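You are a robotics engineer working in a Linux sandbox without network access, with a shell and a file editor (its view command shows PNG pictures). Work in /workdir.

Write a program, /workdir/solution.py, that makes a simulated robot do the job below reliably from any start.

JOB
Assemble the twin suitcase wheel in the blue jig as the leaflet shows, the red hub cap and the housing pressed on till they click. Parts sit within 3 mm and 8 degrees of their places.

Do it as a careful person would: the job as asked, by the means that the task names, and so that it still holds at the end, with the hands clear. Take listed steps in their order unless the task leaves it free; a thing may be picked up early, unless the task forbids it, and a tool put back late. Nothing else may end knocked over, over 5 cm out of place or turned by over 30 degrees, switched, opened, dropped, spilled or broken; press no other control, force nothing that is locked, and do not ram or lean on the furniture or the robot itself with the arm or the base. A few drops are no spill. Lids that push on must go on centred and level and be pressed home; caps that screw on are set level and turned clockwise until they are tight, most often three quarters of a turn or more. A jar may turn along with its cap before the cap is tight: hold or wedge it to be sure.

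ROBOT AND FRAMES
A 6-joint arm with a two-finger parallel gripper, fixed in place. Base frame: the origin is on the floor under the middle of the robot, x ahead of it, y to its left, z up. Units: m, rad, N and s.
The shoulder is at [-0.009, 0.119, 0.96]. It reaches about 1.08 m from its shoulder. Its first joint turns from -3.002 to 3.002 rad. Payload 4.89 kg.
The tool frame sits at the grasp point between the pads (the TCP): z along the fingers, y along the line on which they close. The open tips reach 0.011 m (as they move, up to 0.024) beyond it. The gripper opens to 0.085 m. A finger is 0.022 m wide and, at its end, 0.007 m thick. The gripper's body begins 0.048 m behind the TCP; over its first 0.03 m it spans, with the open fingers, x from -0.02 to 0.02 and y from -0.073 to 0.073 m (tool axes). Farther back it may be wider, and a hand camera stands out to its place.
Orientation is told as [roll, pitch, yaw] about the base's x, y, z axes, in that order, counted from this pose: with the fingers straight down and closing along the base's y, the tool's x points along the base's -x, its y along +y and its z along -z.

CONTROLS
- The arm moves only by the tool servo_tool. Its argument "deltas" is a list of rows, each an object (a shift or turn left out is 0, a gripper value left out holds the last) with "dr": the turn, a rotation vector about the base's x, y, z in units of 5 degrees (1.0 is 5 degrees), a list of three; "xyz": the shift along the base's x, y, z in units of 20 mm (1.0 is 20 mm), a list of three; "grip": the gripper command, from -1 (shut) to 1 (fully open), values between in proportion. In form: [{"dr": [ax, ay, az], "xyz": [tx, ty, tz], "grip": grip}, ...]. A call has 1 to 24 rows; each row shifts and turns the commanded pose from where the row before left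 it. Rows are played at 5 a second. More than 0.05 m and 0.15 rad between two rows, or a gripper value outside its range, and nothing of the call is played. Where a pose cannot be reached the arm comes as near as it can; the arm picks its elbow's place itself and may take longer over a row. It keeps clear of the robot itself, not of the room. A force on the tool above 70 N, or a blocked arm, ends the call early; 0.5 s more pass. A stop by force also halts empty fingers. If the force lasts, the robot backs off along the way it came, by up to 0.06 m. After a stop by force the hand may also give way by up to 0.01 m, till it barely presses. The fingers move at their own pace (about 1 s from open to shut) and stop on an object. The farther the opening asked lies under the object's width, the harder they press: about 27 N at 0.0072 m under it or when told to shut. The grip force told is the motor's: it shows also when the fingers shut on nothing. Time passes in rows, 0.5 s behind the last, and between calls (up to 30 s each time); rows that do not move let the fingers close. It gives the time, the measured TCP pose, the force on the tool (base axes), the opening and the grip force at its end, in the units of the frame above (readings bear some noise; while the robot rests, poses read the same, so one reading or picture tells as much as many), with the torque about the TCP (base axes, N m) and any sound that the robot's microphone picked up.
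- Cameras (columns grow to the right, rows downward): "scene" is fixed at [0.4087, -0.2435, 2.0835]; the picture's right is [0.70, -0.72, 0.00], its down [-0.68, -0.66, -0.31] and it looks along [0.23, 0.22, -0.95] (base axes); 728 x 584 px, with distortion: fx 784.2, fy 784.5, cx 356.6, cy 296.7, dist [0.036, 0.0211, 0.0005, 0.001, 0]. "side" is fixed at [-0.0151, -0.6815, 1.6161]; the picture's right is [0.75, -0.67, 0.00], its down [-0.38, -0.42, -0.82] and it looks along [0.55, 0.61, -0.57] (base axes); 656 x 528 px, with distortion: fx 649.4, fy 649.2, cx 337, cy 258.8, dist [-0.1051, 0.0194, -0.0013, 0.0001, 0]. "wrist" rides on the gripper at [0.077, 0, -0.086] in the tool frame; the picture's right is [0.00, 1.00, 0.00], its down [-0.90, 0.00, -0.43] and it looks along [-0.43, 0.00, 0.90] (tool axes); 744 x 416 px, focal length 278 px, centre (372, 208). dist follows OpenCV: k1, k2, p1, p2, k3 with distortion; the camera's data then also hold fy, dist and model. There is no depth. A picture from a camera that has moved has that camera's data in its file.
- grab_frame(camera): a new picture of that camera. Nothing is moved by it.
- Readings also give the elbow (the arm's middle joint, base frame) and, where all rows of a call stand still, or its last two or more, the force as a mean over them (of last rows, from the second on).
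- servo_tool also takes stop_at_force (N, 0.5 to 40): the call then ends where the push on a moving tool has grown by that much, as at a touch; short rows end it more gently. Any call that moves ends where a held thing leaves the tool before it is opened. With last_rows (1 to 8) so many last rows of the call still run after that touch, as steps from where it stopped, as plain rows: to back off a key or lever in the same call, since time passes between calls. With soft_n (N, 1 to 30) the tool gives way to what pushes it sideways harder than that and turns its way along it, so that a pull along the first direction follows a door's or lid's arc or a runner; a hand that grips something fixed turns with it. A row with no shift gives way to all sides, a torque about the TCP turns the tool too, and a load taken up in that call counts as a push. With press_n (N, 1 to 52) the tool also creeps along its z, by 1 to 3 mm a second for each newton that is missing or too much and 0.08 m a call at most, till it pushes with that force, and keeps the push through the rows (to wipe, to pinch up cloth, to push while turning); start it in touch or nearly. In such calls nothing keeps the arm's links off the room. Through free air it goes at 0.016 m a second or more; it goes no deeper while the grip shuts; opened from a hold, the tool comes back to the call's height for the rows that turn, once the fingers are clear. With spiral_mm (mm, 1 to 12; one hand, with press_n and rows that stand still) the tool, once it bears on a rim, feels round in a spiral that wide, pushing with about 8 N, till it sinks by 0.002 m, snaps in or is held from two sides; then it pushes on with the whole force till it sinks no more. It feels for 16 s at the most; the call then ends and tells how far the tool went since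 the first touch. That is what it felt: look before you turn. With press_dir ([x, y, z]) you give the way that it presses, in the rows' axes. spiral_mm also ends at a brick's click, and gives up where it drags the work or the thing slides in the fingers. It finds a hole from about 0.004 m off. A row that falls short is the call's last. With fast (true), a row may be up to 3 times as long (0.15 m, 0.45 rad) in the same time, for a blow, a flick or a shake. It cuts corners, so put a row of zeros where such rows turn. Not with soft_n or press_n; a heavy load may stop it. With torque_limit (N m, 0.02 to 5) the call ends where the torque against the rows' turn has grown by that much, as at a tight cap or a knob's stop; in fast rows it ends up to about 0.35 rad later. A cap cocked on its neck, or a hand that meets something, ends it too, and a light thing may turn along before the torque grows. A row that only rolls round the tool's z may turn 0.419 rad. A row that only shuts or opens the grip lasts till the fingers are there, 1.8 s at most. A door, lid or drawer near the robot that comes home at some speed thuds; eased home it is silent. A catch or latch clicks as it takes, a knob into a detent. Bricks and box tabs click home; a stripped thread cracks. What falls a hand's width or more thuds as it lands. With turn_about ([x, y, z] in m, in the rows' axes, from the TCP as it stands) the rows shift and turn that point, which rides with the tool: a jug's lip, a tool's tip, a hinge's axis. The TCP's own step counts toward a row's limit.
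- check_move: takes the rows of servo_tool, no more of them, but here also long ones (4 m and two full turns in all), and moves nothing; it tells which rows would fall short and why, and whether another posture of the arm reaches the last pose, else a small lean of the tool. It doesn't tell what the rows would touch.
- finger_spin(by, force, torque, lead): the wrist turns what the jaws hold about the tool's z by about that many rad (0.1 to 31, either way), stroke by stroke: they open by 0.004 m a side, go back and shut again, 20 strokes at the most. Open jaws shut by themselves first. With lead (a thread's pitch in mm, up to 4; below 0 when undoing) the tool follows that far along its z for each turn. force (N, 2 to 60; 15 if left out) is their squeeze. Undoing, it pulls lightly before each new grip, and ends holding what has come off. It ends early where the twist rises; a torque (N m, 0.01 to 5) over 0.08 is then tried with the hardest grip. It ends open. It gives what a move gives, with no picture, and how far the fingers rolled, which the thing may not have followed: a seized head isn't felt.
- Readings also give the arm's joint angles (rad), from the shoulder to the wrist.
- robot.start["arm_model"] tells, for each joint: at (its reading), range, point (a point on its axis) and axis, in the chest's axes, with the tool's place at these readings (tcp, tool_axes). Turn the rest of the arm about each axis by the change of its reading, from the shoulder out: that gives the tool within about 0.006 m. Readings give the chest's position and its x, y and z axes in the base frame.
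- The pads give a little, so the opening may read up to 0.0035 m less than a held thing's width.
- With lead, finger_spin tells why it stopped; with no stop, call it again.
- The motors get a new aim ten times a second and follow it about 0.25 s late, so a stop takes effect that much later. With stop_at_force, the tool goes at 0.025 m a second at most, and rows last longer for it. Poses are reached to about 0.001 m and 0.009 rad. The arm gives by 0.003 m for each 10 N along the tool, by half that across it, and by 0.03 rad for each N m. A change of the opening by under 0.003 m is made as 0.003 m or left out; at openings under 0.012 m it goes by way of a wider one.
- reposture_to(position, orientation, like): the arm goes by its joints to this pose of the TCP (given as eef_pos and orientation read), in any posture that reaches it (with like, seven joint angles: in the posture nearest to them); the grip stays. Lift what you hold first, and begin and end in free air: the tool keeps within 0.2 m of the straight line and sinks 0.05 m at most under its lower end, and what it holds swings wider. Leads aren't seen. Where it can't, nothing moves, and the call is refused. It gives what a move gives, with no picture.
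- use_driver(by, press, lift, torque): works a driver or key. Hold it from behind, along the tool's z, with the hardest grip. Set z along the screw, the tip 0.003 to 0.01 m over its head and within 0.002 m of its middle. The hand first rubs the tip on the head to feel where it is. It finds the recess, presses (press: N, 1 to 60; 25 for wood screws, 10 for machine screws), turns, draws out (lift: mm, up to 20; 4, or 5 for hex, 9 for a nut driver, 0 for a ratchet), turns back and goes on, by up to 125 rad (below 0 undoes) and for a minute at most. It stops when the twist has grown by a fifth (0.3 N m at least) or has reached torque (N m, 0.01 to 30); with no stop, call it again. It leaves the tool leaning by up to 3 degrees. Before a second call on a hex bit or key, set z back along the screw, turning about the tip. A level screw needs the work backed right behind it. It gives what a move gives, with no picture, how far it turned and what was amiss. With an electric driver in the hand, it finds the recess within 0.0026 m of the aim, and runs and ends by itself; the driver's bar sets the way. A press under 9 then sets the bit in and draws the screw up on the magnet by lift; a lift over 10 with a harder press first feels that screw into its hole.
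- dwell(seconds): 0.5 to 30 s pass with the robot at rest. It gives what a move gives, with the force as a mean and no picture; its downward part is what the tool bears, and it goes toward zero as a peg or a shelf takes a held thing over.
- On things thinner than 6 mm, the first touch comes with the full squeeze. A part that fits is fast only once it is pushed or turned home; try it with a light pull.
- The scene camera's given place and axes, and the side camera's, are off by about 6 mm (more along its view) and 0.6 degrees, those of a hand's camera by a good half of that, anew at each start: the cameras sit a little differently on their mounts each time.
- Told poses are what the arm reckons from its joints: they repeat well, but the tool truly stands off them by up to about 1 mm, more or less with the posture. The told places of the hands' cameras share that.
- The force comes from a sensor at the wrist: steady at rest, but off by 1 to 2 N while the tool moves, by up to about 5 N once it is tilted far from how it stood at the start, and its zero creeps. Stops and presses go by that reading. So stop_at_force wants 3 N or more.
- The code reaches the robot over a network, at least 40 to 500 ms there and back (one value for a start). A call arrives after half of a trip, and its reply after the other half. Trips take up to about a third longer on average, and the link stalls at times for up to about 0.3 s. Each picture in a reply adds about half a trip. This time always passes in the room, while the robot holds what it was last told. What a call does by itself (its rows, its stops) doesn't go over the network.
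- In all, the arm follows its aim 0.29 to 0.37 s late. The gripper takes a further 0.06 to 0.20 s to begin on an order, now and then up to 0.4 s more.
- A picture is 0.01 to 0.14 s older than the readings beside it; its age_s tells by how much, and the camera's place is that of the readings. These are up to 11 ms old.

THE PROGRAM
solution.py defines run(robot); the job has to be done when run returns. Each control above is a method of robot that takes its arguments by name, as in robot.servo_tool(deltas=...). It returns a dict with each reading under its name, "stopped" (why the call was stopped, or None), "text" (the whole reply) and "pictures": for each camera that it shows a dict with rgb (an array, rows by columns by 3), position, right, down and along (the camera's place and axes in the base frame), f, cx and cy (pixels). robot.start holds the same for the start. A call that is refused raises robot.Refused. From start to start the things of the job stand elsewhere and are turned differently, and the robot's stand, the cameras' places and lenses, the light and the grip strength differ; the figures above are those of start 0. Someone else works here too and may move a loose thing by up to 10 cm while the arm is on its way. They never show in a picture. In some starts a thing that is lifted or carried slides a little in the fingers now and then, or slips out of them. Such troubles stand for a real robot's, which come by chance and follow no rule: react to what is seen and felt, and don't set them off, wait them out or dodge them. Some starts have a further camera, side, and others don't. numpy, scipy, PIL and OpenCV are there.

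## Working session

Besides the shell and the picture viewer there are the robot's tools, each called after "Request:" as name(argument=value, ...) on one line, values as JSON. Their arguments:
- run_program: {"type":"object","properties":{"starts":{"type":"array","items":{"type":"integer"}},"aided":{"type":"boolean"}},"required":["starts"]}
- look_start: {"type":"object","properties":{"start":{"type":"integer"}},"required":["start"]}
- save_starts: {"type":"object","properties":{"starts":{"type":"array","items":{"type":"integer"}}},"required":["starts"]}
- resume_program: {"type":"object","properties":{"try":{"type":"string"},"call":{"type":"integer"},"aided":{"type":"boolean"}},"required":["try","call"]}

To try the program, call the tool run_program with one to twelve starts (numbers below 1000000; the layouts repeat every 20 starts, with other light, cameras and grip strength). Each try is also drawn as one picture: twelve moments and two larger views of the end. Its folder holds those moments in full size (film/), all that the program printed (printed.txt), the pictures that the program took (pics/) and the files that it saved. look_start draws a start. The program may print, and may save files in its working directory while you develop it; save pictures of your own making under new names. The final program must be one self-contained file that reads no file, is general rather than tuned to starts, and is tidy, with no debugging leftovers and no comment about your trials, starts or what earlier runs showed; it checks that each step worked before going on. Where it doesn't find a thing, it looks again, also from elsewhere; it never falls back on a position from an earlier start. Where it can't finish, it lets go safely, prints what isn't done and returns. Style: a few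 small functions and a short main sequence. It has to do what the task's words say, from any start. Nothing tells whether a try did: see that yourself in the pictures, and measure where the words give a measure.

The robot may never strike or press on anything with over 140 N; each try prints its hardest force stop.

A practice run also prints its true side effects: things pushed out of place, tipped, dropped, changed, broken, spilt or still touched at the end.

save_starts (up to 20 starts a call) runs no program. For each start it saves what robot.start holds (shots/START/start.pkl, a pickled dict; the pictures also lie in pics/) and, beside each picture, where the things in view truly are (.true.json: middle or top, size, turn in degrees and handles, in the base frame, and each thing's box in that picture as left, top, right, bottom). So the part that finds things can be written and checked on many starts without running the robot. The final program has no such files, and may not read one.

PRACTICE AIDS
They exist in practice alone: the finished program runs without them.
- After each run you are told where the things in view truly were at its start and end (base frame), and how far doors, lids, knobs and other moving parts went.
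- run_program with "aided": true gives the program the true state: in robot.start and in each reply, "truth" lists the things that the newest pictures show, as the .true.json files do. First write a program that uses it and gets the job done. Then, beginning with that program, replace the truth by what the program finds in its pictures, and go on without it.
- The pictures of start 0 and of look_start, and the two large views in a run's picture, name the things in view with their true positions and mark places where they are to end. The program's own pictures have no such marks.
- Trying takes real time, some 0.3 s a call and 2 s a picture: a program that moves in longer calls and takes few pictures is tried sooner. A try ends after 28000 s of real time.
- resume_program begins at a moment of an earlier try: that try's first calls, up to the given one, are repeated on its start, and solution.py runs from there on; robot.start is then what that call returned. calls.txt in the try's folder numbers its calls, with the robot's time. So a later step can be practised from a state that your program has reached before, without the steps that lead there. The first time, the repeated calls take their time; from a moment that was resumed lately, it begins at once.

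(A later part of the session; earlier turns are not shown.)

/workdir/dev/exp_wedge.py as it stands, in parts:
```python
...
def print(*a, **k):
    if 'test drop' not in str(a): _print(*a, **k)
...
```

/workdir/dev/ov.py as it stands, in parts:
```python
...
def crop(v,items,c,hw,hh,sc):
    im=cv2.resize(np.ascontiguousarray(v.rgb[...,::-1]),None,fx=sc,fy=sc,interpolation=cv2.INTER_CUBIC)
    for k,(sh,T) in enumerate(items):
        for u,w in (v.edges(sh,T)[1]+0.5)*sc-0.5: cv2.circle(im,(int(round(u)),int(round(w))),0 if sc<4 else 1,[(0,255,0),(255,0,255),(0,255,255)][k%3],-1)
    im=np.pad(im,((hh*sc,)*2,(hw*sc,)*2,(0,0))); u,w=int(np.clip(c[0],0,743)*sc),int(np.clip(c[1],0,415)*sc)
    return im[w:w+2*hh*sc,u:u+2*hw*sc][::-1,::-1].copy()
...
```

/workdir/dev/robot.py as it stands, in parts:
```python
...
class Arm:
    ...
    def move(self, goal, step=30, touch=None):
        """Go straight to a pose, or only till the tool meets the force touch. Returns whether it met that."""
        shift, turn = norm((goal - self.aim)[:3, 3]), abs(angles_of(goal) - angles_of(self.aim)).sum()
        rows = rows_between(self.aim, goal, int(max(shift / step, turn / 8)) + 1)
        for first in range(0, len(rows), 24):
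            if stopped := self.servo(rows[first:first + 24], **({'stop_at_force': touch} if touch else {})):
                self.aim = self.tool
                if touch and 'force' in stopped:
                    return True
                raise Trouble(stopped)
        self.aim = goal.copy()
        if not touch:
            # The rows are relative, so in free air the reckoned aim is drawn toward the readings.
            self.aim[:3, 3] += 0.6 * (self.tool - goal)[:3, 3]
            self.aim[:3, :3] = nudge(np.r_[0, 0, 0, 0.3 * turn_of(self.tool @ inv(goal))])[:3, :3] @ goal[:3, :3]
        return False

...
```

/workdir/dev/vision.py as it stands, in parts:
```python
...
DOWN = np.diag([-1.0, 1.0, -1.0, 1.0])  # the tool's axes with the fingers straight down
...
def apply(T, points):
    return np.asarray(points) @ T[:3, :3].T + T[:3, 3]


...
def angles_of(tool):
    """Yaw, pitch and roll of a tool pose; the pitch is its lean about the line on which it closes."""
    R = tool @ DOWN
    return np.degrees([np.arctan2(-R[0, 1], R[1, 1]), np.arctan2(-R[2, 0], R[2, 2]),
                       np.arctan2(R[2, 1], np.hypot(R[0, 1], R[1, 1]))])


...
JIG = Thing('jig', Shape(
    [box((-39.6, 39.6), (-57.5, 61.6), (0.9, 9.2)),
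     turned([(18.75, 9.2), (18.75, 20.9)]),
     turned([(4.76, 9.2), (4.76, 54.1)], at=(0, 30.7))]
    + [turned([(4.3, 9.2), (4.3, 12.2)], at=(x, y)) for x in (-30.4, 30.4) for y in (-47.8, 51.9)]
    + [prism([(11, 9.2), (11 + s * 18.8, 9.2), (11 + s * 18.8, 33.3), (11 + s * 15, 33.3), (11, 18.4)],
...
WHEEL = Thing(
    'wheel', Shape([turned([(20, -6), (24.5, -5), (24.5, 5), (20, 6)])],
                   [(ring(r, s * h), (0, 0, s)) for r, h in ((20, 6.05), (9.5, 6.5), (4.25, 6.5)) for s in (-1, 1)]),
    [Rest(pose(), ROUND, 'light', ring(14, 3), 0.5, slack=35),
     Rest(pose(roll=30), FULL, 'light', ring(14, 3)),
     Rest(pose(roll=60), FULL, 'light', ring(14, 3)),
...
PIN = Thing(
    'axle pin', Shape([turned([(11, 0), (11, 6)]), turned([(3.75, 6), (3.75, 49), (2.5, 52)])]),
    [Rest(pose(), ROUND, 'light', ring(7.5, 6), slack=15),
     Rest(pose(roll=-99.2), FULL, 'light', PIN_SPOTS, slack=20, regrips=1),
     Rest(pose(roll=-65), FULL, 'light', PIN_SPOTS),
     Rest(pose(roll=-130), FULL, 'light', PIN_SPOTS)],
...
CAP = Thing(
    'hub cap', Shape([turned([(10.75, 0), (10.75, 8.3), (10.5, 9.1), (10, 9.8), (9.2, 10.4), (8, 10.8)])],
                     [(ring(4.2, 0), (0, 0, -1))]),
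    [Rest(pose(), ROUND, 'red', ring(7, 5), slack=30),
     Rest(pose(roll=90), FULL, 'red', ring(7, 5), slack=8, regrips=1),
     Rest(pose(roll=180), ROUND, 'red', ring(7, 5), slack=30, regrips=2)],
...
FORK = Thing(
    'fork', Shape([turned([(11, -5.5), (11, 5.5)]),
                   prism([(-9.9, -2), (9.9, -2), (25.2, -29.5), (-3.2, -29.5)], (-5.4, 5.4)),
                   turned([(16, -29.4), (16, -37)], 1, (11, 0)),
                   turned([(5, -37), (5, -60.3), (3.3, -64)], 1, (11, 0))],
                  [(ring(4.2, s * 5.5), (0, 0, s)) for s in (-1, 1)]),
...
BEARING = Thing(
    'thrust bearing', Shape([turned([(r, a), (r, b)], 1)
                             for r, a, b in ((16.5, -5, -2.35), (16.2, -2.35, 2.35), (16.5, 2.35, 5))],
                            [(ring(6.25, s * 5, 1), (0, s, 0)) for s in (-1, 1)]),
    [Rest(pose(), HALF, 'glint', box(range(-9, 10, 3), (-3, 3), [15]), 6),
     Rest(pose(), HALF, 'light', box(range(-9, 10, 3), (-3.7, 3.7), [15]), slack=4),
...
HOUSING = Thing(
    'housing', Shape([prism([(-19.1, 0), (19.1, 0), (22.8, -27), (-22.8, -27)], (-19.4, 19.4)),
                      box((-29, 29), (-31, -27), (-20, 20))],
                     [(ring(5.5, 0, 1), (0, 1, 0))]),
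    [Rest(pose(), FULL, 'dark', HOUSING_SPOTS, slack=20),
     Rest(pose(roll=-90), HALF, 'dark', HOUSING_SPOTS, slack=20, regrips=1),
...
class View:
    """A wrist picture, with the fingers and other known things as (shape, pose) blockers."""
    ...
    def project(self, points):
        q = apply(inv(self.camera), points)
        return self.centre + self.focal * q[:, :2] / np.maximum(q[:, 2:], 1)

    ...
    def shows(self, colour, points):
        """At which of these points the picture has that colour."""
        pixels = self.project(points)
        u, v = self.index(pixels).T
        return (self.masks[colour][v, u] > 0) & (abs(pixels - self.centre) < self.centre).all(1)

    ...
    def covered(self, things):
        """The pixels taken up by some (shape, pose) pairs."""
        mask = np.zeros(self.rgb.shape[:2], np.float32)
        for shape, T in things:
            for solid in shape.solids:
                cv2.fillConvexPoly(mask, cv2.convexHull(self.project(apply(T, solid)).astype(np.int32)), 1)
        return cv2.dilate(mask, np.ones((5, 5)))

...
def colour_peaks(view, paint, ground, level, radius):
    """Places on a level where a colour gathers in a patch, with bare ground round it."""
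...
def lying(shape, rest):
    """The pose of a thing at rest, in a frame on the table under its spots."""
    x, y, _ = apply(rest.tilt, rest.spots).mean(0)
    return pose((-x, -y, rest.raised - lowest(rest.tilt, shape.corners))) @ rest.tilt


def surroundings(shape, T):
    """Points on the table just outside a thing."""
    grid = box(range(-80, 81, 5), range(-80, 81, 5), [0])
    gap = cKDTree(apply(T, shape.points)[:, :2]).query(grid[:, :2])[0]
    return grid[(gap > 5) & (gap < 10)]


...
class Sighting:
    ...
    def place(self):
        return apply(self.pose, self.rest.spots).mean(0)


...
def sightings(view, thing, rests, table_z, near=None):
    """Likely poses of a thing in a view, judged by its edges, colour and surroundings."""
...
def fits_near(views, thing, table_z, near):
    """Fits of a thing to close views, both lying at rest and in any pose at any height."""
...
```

Request:
run_program(starts=[243,254,257,258,252,255], aided=true)

```text
start 243: the program ran to its end; ended at 1518 s after 617 calls; force stops 0; side effects: none; picture: runs/039_start243/film.png
truly, at the start (base frame, m): axle pin middle [0.495, 0.051, 0.766], turned 99.0 degrees; suitcase wheel middle [0.599, 0.246, 0.746], turned 8.0 degrees; suitcase wheel middle [0.8, 0.266, 0.746], turned -143.0 degrees; wheel fork middle [0.799, -0.132, 0.768], turned 14.0 degrees; thrust bearing middle [0.719, -0.147, 0.763], turned 14.0 degrees; hub cap middle [0.819, 0.0, 0.746], turned 30.0 degrees; wheel housing middle [0.573, -0.009, 0.76], turned 12.0 degrees; fork rest middle [0.758, -0.137, 0.751], turned -76.0 degrees; leaflet middle [0.986, 0.027, 0.873], turned -92.0 degrees
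truly, at the end (base frame, m): axle pin middle [0.495, 0.051, 0.766], turned 99.0 degrees; suitcase wheel middle [0.599, 0.246, 0.746], turned 8.0 degrees; suitcase wheel middle [0.8, 0.266, 0.746], turned -143.0 degrees; wheel fork middle [0.65, 0.184, 0.755], turned 90.0 degrees; thrust bearing middle [0.705, 0.258, 0.757], turned -180.0 degrees; hub cap middle [0.819, 0.0, 0.746], turned 30.0 degrees; wheel housing middle [0.573, -0.009, 0.76], turned 12.0 degrees; leaflet middle [0.986, 0.027, 0.873], turned -92.0 degrees; packet of rings middle [0.715, 0.5, 0.75], turned 4.0 degrees; stapler arm middle [1.1, 0.469, 0.781], turned to -0.0 degrees (shut 0.0, open 9.0); stapler middle [1.1, 0.47, 0.756], turned -70.0 degrees; roll of webbing middle [0.59, 0.505, 0.75], turned -90.0 degrees; fork rest middle [0.763, -0.137, 0.751], turned -78.0 degrees
truly, parts that move: white card box inner wall turns from 90 (shut) to 0 (open) degrees: -0 at the start, -0 to -0 on the way, -0 at the end; white card box wall top turns from 90 (shut) to 0 (open) degrees: -0 at the start, -0 to -0 on the way, -0 at the end; white card box front wall turns from 90 (shut) to 0 (open) degrees: -0 at the start, -0 to -0 on the way, -0 at the end; white card box right front ear turns from 90 (shut) to 0 (open) degrees: -0 at the start, -0 to -0 on the way, -0 at the end; stapler arm turns from 0 (shut) to 9 (open) degrees: -0 at the start, -0 to -0 on the way, -0 at the end; white card box left front ear turns from 90 (shut) to 0 (open) degrees: -0 at the start, -0 to -0 on the way, -0 at the end
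fork0:0 fork1:0 fork2:0 fork3:0 fork4:1 thru0:0 thru1:FAIL

start 254: the program ran to its end; ended at 1363 s after 642 calls; force stops 0; side effects: none; picture: runs/039_start254/film.png
truly, at the start (base frame, m): axle pin middle [0.553, 0.347, 0.766], turned 32.0 degrees; suitcase wheel middle [0.595, 0.003, 0.746], turned 84.0 degrees; suitcase wheel middle [0.715, 0.326, 0.746], turned 26.0 degrees; wheel fork middle [0.699, -0.136, 0.768], turned -5.0 degrees; thrust bearing middle [0.618, -0.124, 0.763], turned -5.0 degrees; hub cap middle [0.489, -0.179, 0.746], turned -154.0 degrees; wheel housing middle [0.482, -0.009, 0.76], turned 10.0 degrees; roll of webbing middle [0.54, 0.555, 0.75], turned -90.0 degrees; packet of rings middle [0.665, 0.55, 0.75], turned 4.0 degrees
truly, at the end (base frame, m): axle pin middle [0.553, 0.347, 0.766], turned 32.0 degrees; suitcase wheel middle [0.595, 0.003, 0.746], turned 84.0 degrees; suitcase wheel middle [0.715, 0.326, 0.746], turned 26.0 degrees; wheel fork middle [0.705, -0.008, 0.755], turned 27.0 degrees; thrust bearing middle [0.629, 0.335, 0.757], turned 155.0 degrees; hub cap middle [0.489, -0.179, 0.746], turned -154.0 degrees; wheel housing middle [0.482, -0.009, 0.76], turned 10.0 degrees; packet of rings middle [0.665, 0.55, 0.75], turned 4.0 degrees; roll of webbing middle [0.54, 0.555, 0.75], turned -90.0 degrees; leaflet middle [0.918, 0.093, 0.873], turned -103.0 degrees; white card box inner wall middle [0.635, 0.689, 0.741], turned to -0.0 degrees (shut 90.0, open 0.0); white card box wall top middle [0.635, 0.717, 0.741], turned to -0.0 degrees (shut 90.0, open 0.0); white card box front wall middle [0.635, 0.746, 0.741], turned to -0.0 degrees (shut 90.0, open 0.0)
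truly, parts that move: white card box inner wall turns from 90 (shut) to 0 (open) degrees: -0 at the start, -0 to -0 on the way, -0 at the end; white card box wall top turns from 90 (shut) to 0 (open) degrees: -0 at the start, -0 to -0 on the way, -0 at the end; white card box front wall turns from 90 (shut) to 0 (open) degrees: -0 at the start, -0 to -0 on the way, -0 at the end; white card box left front ear turns from 90 (shut) to 0 (open) degrees: -0 at the start, -0 to -0 on the way, -0 at the end; white card box right front ear turns from 90 (shut) to 0 (open) degrees: -0 at the start, -0 to -0 on the way, -0 at the end
fork0:0 fork1:0 fork2:0 fork3:0 fork4:0 thru0:0 thru1:4 thru2:0

start 257: the program ran to its end; ended at 1126 s after 493 calls; force stops 0; side effects: none; picture: runs/039_start257/film.png
truly, at the start (base frame, m): axle pin middle [0.649, 0.121, 0.766], turned 148.0 degrees; suitcase wheel middle [0.529, 0.013, 0.746], turned 43.0 degrees; suitcase wheel middle [0.563, -0.101, 0.746], turned 18.0 degrees; wheel fork middle [0.706, -0.207, 0.768], turned 8.0 degrees; thrust bearing middle [0.624, -0.214, 0.763], turned 8.0 degrees; hub cap middle [0.485, -0.092, 0.746], turned -80.0 degrees; wheel housing middle [0.483, -0.17, 0.76], turned -2.0 degrees
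truly, at the end (base frame, m): axle pin middle [0.649, 0.121, 0.766], turned 148.0 degrees; suitcase wheel middle [0.529, 0.013, 0.746], turned 43.0 degrees; suitcase wheel middle [0.563, -0.101, 0.746], turned 18.0 degrees; wheel fork middle [0.701, 0.165, 0.755], turned 51.0 degrees; thrust bearing middle [0.576, 0.109, 0.757], turned 0.0 degrees; hub cap middle [0.485, -0.092, 0.746], turned -80.0 degrees; wheel housing middle [0.483, -0.17, 0.76], turned -2.0 degrees; fork rest middle [0.664, -0.208, 0.751], turned -82.0 degrees; roll of webbing middle [0.54, 0.455, 0.75], turned -90.0 degrees; packet of rings middle [0.665, 0.45, 0.75], turned 4.0 degrees; leaflet middle [0.936, -0.101, 0.873], turned -95.0 degrees
truly, parts that move: stapler arm turns from 0 (shut) to 9 (open) degrees: -0 at the start, -0 to -0 on the way, -0 at the end; white card box inner wall turns from 90 (shut) to 0 (open) degrees: -0 at the start, -0 to -0 on the way, -0 at the end; white card box wall top turns from 90 (shut) to 0 (open) degrees: -0 at the start, -0 to -0 on the way, -0 at the end
fork0:0 fork1:0 fork2:0 fork3:1 fork4:0 thru0:0 thru1:0 thru2:0

start 258: the program ran to its end; ended at 882 s after 426 calls; force stops 0; side effects: none; picture: runs/039_start258/film.png
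truly, at the start (base frame, m): axle pin middle [0.742, -0.023, 0.766], turned 137.0 degrees; suitcase wheel middle [0.699, 0.261, 0.746], turned 157.0 degrees; suitcase wheel middle [0.494, 0.021, 0.746], turned 101.0 degrees; wheel fork middle [0.739, -0.12, 0.768], turned 2.0 degrees; thrust bearing middle [0.657, -0.118, 0.763], turned 2.0 degrees; hub cap middle [0.676, 0.327, 0.746], turned -63.0 degrees; wheel housing middle [0.529, -0.098, 0.76], turned -26.0 degrees
truly, at the end (base frame, m): axle pin middle [0.742, -0.023, 0.766], turned 137.0 degrees; suitcase wheel middle [0.699, 0.261, 0.746], turned 157.0 degrees; suitcase wheel middle [0.494, 0.021, 0.746], turned 101.0 degrees; wheel fork middle [0.602, -0.012, 0.755], turned 50.0 degrees; thrust bearing middle [0.581, 0.211, 0.757], turned 26.0 degrees; hub cap middle [0.676, 0.327, 0.746], turned -63.0 degrees; wheel housing middle [0.529, -0.098, 0.76], turned -26.0 degrees; leaflet middle [0.923, 0.093, 0.873], turned -87.0 degrees; fork rest middle [0.697, -0.116, 0.751], turned -88.0 degrees; roll of webbing middle [0.54, 0.555, 0.75], turned -90.0 degrees; packet of rings middle [0.665, 0.55, 0.75], turned 4.0 degrees
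fork0:0 fork1:0 fork2:0 fork3:0 fork4:0 thru0:0 thru1:0 thru2:0

start 252: the program ran to its end; ended at 1463 s after 502 calls; force stops 0; side effects: none; picture: runs/039_start252/film.png
truly, at the start (base frame, m): axle pin middle [0.829, 0.112, 0.766], turned -100.0 degrees; suitcase wheel middle [0.863, -0.094, 0.746], turned -8.0 degrees; suitcase wheel middle [0.83, 0.233, 0.746], turned 72.0 degrees; wheel fork middle [0.887, -0.214, 0.768], turned -2.0 degrees; thrust bearing middle [0.806, -0.205, 0.763], turned -2.0 degrees; hub cap middle [0.748, 0.297, 0.746], turned -150.0 degrees; wheel housing middle [0.704, -0.098, 0.76], turned -28.0 degrees
truly, at the end (base frame, m): axle pin middle [0.829, 0.112, 0.766], turned -100.0 degrees; suitcase wheel middle [0.863, -0.094, 0.746], turned -8.0 degrees; suitcase wheel middle [0.83, 0.233, 0.746], turned 72.0 degrees; wheel fork middle [1.056, -0.258, 0.755], turned 9.0 degrees; thrust bearing middle [0.684, 0.211, 0.757], turned 0.0 degrees; hub cap middle [0.748, 0.297, 0.746], turned -150.0 degrees; wheel housing middle [0.704, -0.098, 0.76], turned -28.0 degrees; packet of rings middle [0.765, 0.45, 0.75], turned 4.0 degrees; white card box inner wall middle [0.735, 0.589, 0.741], turned to -0.0 degrees (shut 90.0, open 0.0); leaflet middle [1.085, 0.032, 0.873], turned -89.0 degrees; white card box wall top middle [0.735, 0.617, 0.741], turned to -0.0 degrees (shut 90.0, open 0.0)
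truly, parts that move: white card box inner wall turns from 90 (shut) to 0 (open) degrees: -0 at the start, -0 to -0 on the way, -0 at the end; stapler arm turns from 0 (shut) to 9 (open) degrees: -0 at the start, -0 to -0 on the way, -0 at the end; white card box wall top turns from 90 (shut) to 0 (open) degrees: -0 at the start, -0 to -0 on the way, -0 at the end; white card box front wall turns from 90 (shut) to 0 (open) degrees: -0 at the start, -0 to -0 on the way, -0 at the end; white card box left front ear turns from 90 (shut) to 0 (open) degrees: -0 at the start, -0 to -0 on the way, -0 at the end; white card box right front ear turns from 90 (shut) to 0 (open) degrees: -0 at the start, -0 to -0 on the way, -0 at the end
fork0:0 fork1:FAIL thru0:0 thru1:0 thru2:0

start 255: the program ran to its end; ended at 2071 s after 661 calls; force stops 0; side effects: none; picture: runs/039_start255/film.png
truly, at the start (base frame, m): axle pin middle [0.549, -0.165, 0.766], turned -21.0 degrees; suitcase wheel middle [0.637, 0.03, 0.746], turned 87.0 degrees; suitcase wheel middle [0.573, 0.112, 0.746], turned 166.0 degrees; wheel fork middle [0.816, -0.22, 0.768], turned 14.0 degrees; thrust bearing middle [0.736, -0.236, 0.763], turned 14.0 degrees; hub cap middle [0.819, 0.099, 0.746], turned -48.0 degrees; wheel housing middle [0.588, -0.23, 0.76], turned 10.0 degrees; roll of webbing middle [0.59, 0.405, 0.75], turned -90.0 degrees
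truly, at the end (base frame, m): axle pin middle [0.549, -0.165, 0.766], turned -21.0 degrees; suitcase wheel middle [0.637, 0.03, 0.746], turned 87.0 degrees; suitcase wheel middle [0.573, 0.112, 0.746], turned 166.0 degrees; wheel fork middle [0.815, -0.229, 0.769], turned -16.0 degrees; thrust bearing middle [0.631, -0.144, 0.757], turned -90.0 degrees; hub cap middle [0.819, 0.099, 0.746], turned -48.0 degrees; wheel housing middle [0.588, -0.23, 0.76], turned 10.0 degrees; fork rest middle [0.774, -0.226, 0.751], turned -76.0 degrees; leaflet middle [0.995, -0.13, 0.873], turned -84.0 degrees
truly, parts that move: stapler arm turns from 0 (shut) to 9 (open) degrees: -0 at the start, -0 to -0 on the way, -0 at the end; white card box inner wall turns from 90 (shut) to 0 (open) degrees: -0 at the start, -0 to -0 on the way, -0 at the end; white card box wall top turns from 90 (shut) to 0 (open) degrees: -0 at the start, -0 to -0 on the way, -0 at the end; white card box front wall turns from 90 (shut) to 0 (open) degrees: -0 at the start, -0 to -0 on the way, -0 at the end; white card box left front ear turns from 90 (shut) to 0 (open) degrees: -0 at the start, -0 to -0 on the way, -0 at the end; white card box right front ear turns from 90 (shut) to 0 (open) degrees: -0 at the start, -0 to -0 on the way, -0 at the end
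fork0:0 fork1:2 fork2:0 fork3:FAIL thru0:0 thru1:1 thru2:0
```

```bash
cd /workdir; show(){ echo "=== $1"; awk -v n=$2 '/^DROP/{c++} c==n' $1/log.txt | grep "pick {'s\|pick {'grip': 0\|^PLAN\|again\|^MEAS\|drag_clear {'p\|out of reach\|^DROP" | sed 's/stop_at_force/saf/; s/ F=\[[^]]*\]//; s/ t=[0-9.]*//' | cut -c1-135 | head -$3; }; show runs/039_start243 5 16; show runs/039_start252 1 12;  show runs/039_start255 3 18; show runs/039_start254 5 18
```

```text
=== runs/039_start243
DROP thrust bearing [ 724.5 -151.2  869.8]
MEAS v77 thrust bearing q=0.75 c=[ 722.9 -173.1  759.7] ypr=[ 23.  53. -89.] err=[-0.1 -0.1  2.7] tilt=180 low=13.1 16s
PLAN [-60. -20.   0.] w 33 cost 1.85 down 1.23 [-0. 69. -0.] off 0.40 7s
  do #389 pick {'saf': 6} p=[ 718.4 -167.9  786.1] a=[-59.8 -20.    0.2] w=47.2 ['stopped in row 11: FS']
  again: the thrust bearing has moved or was missed
MEAS v85 thrust bearing q=0.74 c=[ 746.3 -154.   759. ] ypr=[-117. -117.  -90.] err=[ 0.3 -0.   2. ] tilt=180 low=12.5 20s
PLAN [ -0. -20.  -0.] w 33 cost 1.75 down 1.24 [-0. 70. -0.] off 0.40 12s
  do #422 pick {'saf': 6} p=[ 741.2 -153.6  780.6] a=[  0.4 -20.3  -0.1] w=47.2 
  do #423 pick {'grip': 0} p=[ 741.3 -153.8  780.8] a=[  0.3 -20.2  -0.5] w=34.4 
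  again: stopped in row 7: the held thing left the tool; the commanded pose is now the measured one
MEAS v97 thrust bearing q=0.76 c=[734.1 -59.2 747. ] ypr=[ 38.  38. -90.] err=[ 0.1 -0.2  2. ] tilt=180 low=0.6 12s
PLAN [-60. -20.  -0.] w 33 cost 1.89 down 1.23 [-0. 70.  0.] off 0.40 10s
  do #471 pick {'saf': 6} p=[731.9 -55.8 769. ] a=[-60.1 -20.    0.1] w=47.2 
  do #472 pick {'grip': 0} p=[731.7 -55.5 768.9] a=[-60. -20.   0.] w=33.2 
MEAS v101 thrust bearing none near [705.  260.5 741.5] best q=0.00
MEAS v108 thrust bearing none near [596.2 239.1 760.1] best q=0.47
=== runs/039_start252
DROP fork [ 889.5 -221.3  888.6]
MEAS v25 fork none near [703.7 -99.3 766.6] best q=0.19
MEAS v28 fork none near [831.  196.9 768.5] best q=0.35
MEAS v31 fork none near [796.5 204.5 769.5] best q=0.33
MEAS v34 fork none near [ 830.5 -108.8  769.5] best q=0.31
MEAS v43 fork none near [840.7 -55.1 766.6] best q=0.37
MEAS v46 fork none near [ 697.1 -104.   763.8] best q=0.23
MEAS v49 fork none near [817.3 198.1 764.8] best q=0.36
MEAS v52 fork none near [821.5 -98.5 769.5] best q=0.36
MEAS v55 fork none near [ 720.2 -125.4  770.7] best q=0.24
MEAS v58 fork none near [673.4 -80.4 770.7] best q=0.30
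  again: the fork was not found
=== runs/039_start255
DROP fork [ 820.4 -227.4  870.2]
MEAS v57 fork none near [ 817.7 -225.2  764.1] best q=0.52
MEAS v60 fork none near [ 580.9 -200.9  769.8] best q=0.24
MEAS v63 fork none near [ 591.9 -236.5  764.1] best q=0.22
MEAS v66 fork none near [555.8  79.6 769.8] best q=0.33
MEAS v75 fork none near [ 823.6 -230.3  764.1] best q=0.49
MEAS v78 fork none near [ 583.6 -231.5  769.8] best q=0.24
MEAS v81 fork none near [ 825.9 -264.3  755.4] best q=0.51
MEAS v84 fork none near [634.6  -5.5 768.8] best q=0.30
MEAS v87 fork none near [629.5  65.7 769.8] best q=0.31
MEAS v90 fork none near [ 814.9 -201.6  754.2] best q=0.48
  again: the fork was not found
MEAS v101 fork none near [ 816.7 -217.6  764.1] best q=0.51
MEAS v104 fork none near [ 581.9 -200.8  769.8] best q=0.23
MEAS v107 fork none near [ 577.6 -238.3  754.5] best q=0.22
MEAS v110 fork none near [556.6  79.5 769.8] best q=0.38
MEAS v119 fork none near [ 822.8 -229.3  764.1] best q=0.53
MEAS v122 fork none near [ 836.  -264.4  754.2] best q=0.52
=== runs/039_start254
DROP thrust bearing [ 617.8 -129.6  851.8]
MEAS v65 thrust bearing q=0.74 c=[ 622.6 -108.5  758.9] ypr=[-113. -113.  -89.] err=[ 0.6 -0.5  1.9] tilt=0 low=12.2 29s
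PLAN [ -0. -20.  -1.] w 33 cost 1.80 down 1.26 [-0. 70. -0.] off 0.40 12s
  do #322 pick {'saf': 6} p=[ 617.6 -107.7  781.3] a=[ -0.3 -20.1  -0.4] w=47.2 
  do #323 pick {'grip': 0} p=[ 617.5 -107.7  781.4] a=[ -0.3 -20.2  -0.4] w=34.6 
  again: stopped in row 12: the held thing left the tool; the commanded pose is now the measured one
MEAS v77 thrust bearing q=0.72 c=[607.7 101.6 746.9] ypr=[-92. -92. -90.] err=[-0.3 -0.4  1.9] tilt=0 low=0.7 15s
PLAN [ -0. -20.  -0.] w 33 cost 1.63 down 1.23 [-0. 70. -0.] off 0.40 5s
  do #374 pick {'saf': 6} p=[602.4 102.1 768.8] a=[ -0.  -20.1   0. ] w=46.8 
  do #375 pick {'grip': 0} p=[602.5 102.  768.9] a=[ -0.  -20.1   0. ] w=33.5 
  again: stopped in row 6: the held thing left the tool; the commanded pose is now the measured one
MEAS v89 thrust bearing q=0.76 c=[603.4  98.2 747. ] ypr=[-130. -130.  -90.] err=[0.4 0.2 2. ] tilt=0 low=0.8 18s
PLAN [  0. -20.  -0.] w 33 cost 1.66 down 1.23 [-0. 70. -0.] off 0.40 9s
  do #424 pick {'saf': 6} p=[598.3  99.  769.4] a=[ -0.2 -20.3  -0.1] w=47.2 
  do #425 pick {'grip': 0} p=[598.2  99.1 769.5] a=[ -0.2 -20.3  -0.2] w=33.1 
  again: stopped in row 6: the held thing left the tool; the commanded pose is now the measured one
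MEAS v101 thrust bearing q=0.75 c=[606.3 128.3 747. ] ypr=[-114. -114.  -90.] err=[ 0.3 -0.7  2. ] tilt=0 low=0.8 17s
PLAN [  0. -20.  -0.] w 33 cost 1.70 down 1.23 [-0. 70. -0.] off 0.40 8s
```

```bash
cd /workdir; cat > dev/t_bd.py <<'EOF'
import sys,glob,pickle,time
from ov import crop
exec(open('dev/vision.py').read()+open('dev/robot.py').read())
np.set_printoptions(precision=0,suppress=True,linewidth=200)
TH={t.name:t for t in (JIG,PIN,WHEEL,FORK,CAP,BEARING,HOUSING)}
def load(run,n):
    pic,tool,w,table,mount,bl,truth=pickle.load(open(f'{run}/v{n:03d}.pkl','rb'))
    pic['rgb']=cv2.imdecode(pic['rgb'],1); v=View(pic,tool,w,table,mount,[(TH[k].shape,T) for k,T in bl]); v.table=table; v.truth=truth; return v
if __name__=='__main__':
    rows=[]
    for run,n,th,c in (('runs/039_start243',101,BEARING,(705,258,757)),('runs/039_start255',57,FORK,(815,-229,769))):
        vs=[load(run,k) for k in (n-2,n-1,n)]; z=vs[0].blockers[1][1][2,3]; c=np.array(c,float)
        res=sorted(((tr*f.evidence,f.quality,np.mean([v.shows(r.colour,apply(f.pose,r.spots)) for v in vs]),f.pose) for r,tr,f in fits_near(vs,th,z,c)),key=lambda r:-r[0])
        for r in res[:4]: print(th.name,'ev %.0f q %.2f col %.2f'%r[:3],r[3][:3,3],angles_of(r[3]@DOWN))
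        ims=[crop(v,[(th.shape,res[0][3])] if res else [],v.project([c])[0],80,60,3) for v in vs]
        v=vs[1]; m=np.dstack([v.masks['light'],v.masks['dark'],v.masks['wood']*.5])*255; v.rgb=m.astype(np.uint8); ims.append(crop(v,[],v.project([c])[0],80,60,3))
        rows.append(np.hstack(ims))
    cv2.imwrite('view/a.png',np.vstack(rows))
EOF
python dev/t_bd.py
```

```text
fork ev 78 q 0.52 col 1.00 [ 808. -202.  777.] [ -0. -36.  25.]
fork ev 72 q 0.51 col 1.00 [ 808. -202.  777.] [ -1. -30.  24.]
fork ev 67 q 0.50 col 1.00 [ 808. -202.  777.] [ -1. -31.  24.]
fork ev 60 q 0.49 col 1.00 [ 808. -202.  777.] [ -1. -30.  24.]
```

View /workdir/view/a.png

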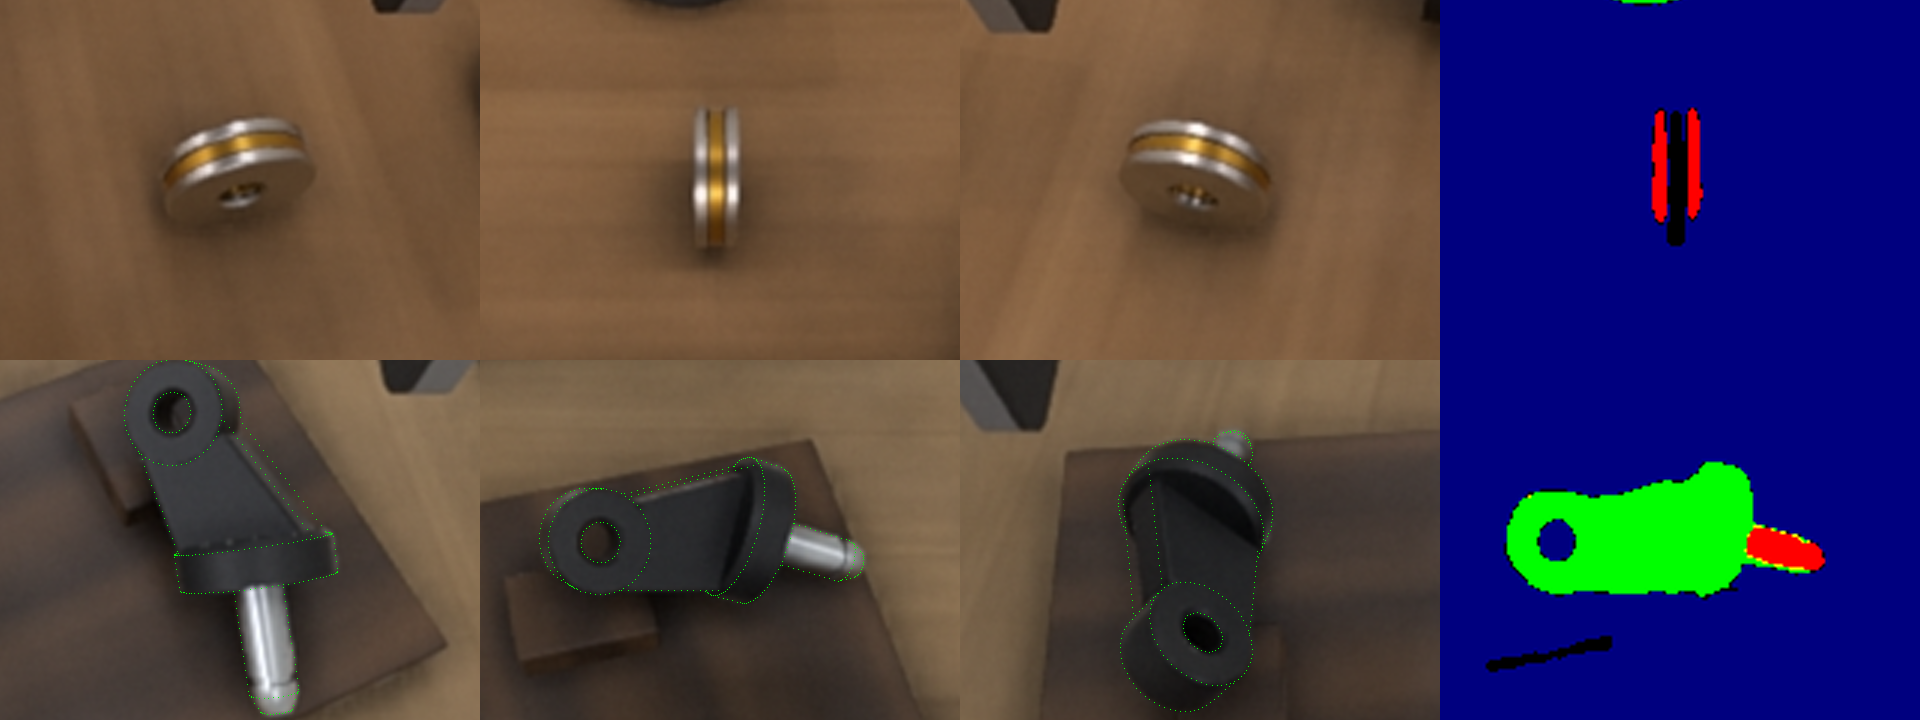

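```bash
cd /workdir; cat > dev/t_b2.py <<'EOF'
from t_bd import *
import t_bd
run='runs/039_start243'; c=np.array((705,258,757.))
for n in (99,100,101):
    v=load(run,n); z=v.blockers[1][1][2,3]; rest=BEARING.rests[1]; known=list(v.blockers)
    free=1-v.covered(p for p in known if p[0] is not JIG.shape); ground=np.maximum(v.masks['wood'],.7*v.covered(known))
    at=lying(BEARING.shape,rest); level=z+apply(at,rest.spots)[:,2].mean(); radius=norm(surroundings(BEARING.shape,at),axis=1).max()
    print(n,[np.round(p[:2]).tolist() for p in colour_peaks(v,v.masks['light']*free,ground,level,radius)])
    print('   ',[(round(float(s.score),2),s.place[:2].round().tolist()) for s in sightings(v,BEARING,BEARING.rests,z,c)])
EOF
python dev/t_b2.py
```

```text
99 [[886.0, 212.0], [604.0, 238.0], [782.0, 256.0], [868.0, 191.0], [872.0, 224.0], [905.0, 235.0], [622.0, 248.0], [854.0, 202.0], [586.0, 228.0], [602.0, 262.0], [622.0, 225.0], [672.0, 186.0]]
    []
100 [[593.0, 248.0], [702.0, 484.0], [880.0, 220.0], [612.0, 252.0], [774.0, 266.0], [606.0, 233.0], [597.0, 267.0], [730.0, 482.0], [681.0, 491.0], [586.0, 231.0], [580.0, 261.0], [574.0, 244.0]]
    []
101 [[605.0, 258.0], [782.0, 276.0], [874.0, 234.0], [766.0, 261.0], [624.0, 246.0], [585.0, 266.0], [798.0, 291.0], [586.0, 240.0], [624.0, 273.0], [603.0, 282.0], [794.0, 249.0], [883.0, 255.0]]
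    []
```

```bash
cd /workdir; ls; ls dev; wc -l dev/vision.py dev/robot.py; cat dev/build.sh
```

```text
dev
pics
runs
shots
solution.py
start0
view
askew.pkl
base.py
build.sh
cal0.py
cal14.npy
cal14b.npy
cal4.npy
colstat.py
crops.py
debug.py
edge.py
exp_chk.py
exp_drop.py
exp_full.py
exp_lift.py
exp_pin.py
exp_press.py
exp_rec.py
exp_slide.py
exp_wedge.py
log.sh
m_bear.py
m_fing.py
m_jig.py
m_jig2.py
m_jig3.py
m_parts.py
ov.py
proto.py
rec.sh
robot.py
robot_v2.py
robot_v3.py
robot_v4.py
robot_v5.py
robot_v6.py
robot_v7.py
sheet.py
show.py
sum.sh
t_190.py
t_242.py
t_243.py
t_245.py
t_245b.py
t_any.py
t_askew.py
t_b2.py
t_bad.py
t_bd.py
t_cap.py
t_conf.py
t_drops.py
t_edge.py
t_find.py
t_fore.py
t_hand.py
t_jig.py
t_jig2.py
t_meas.py
t_pin.py
t_pin2.py
t_pinr.py
t_plan.py
t_rank.py
t_re.py
t_seat.py
t_six.py
t_slides.py
t_tips.py
vision.py
vision_v2.py
vision_v3.py
vision_v4.py
vision_v6.py
vision_v7.py
  523 dev/vision.py
  662 dev/robot.py
 1185 total
cd /workdir; if [ "$1" = final ]; then cat dev/vision.py dev/robot.py > solution.py; else cat dev/vision.py dev/robot.py dev/debug.py "$@" > solution.py; fi; python -c "import solution"
```

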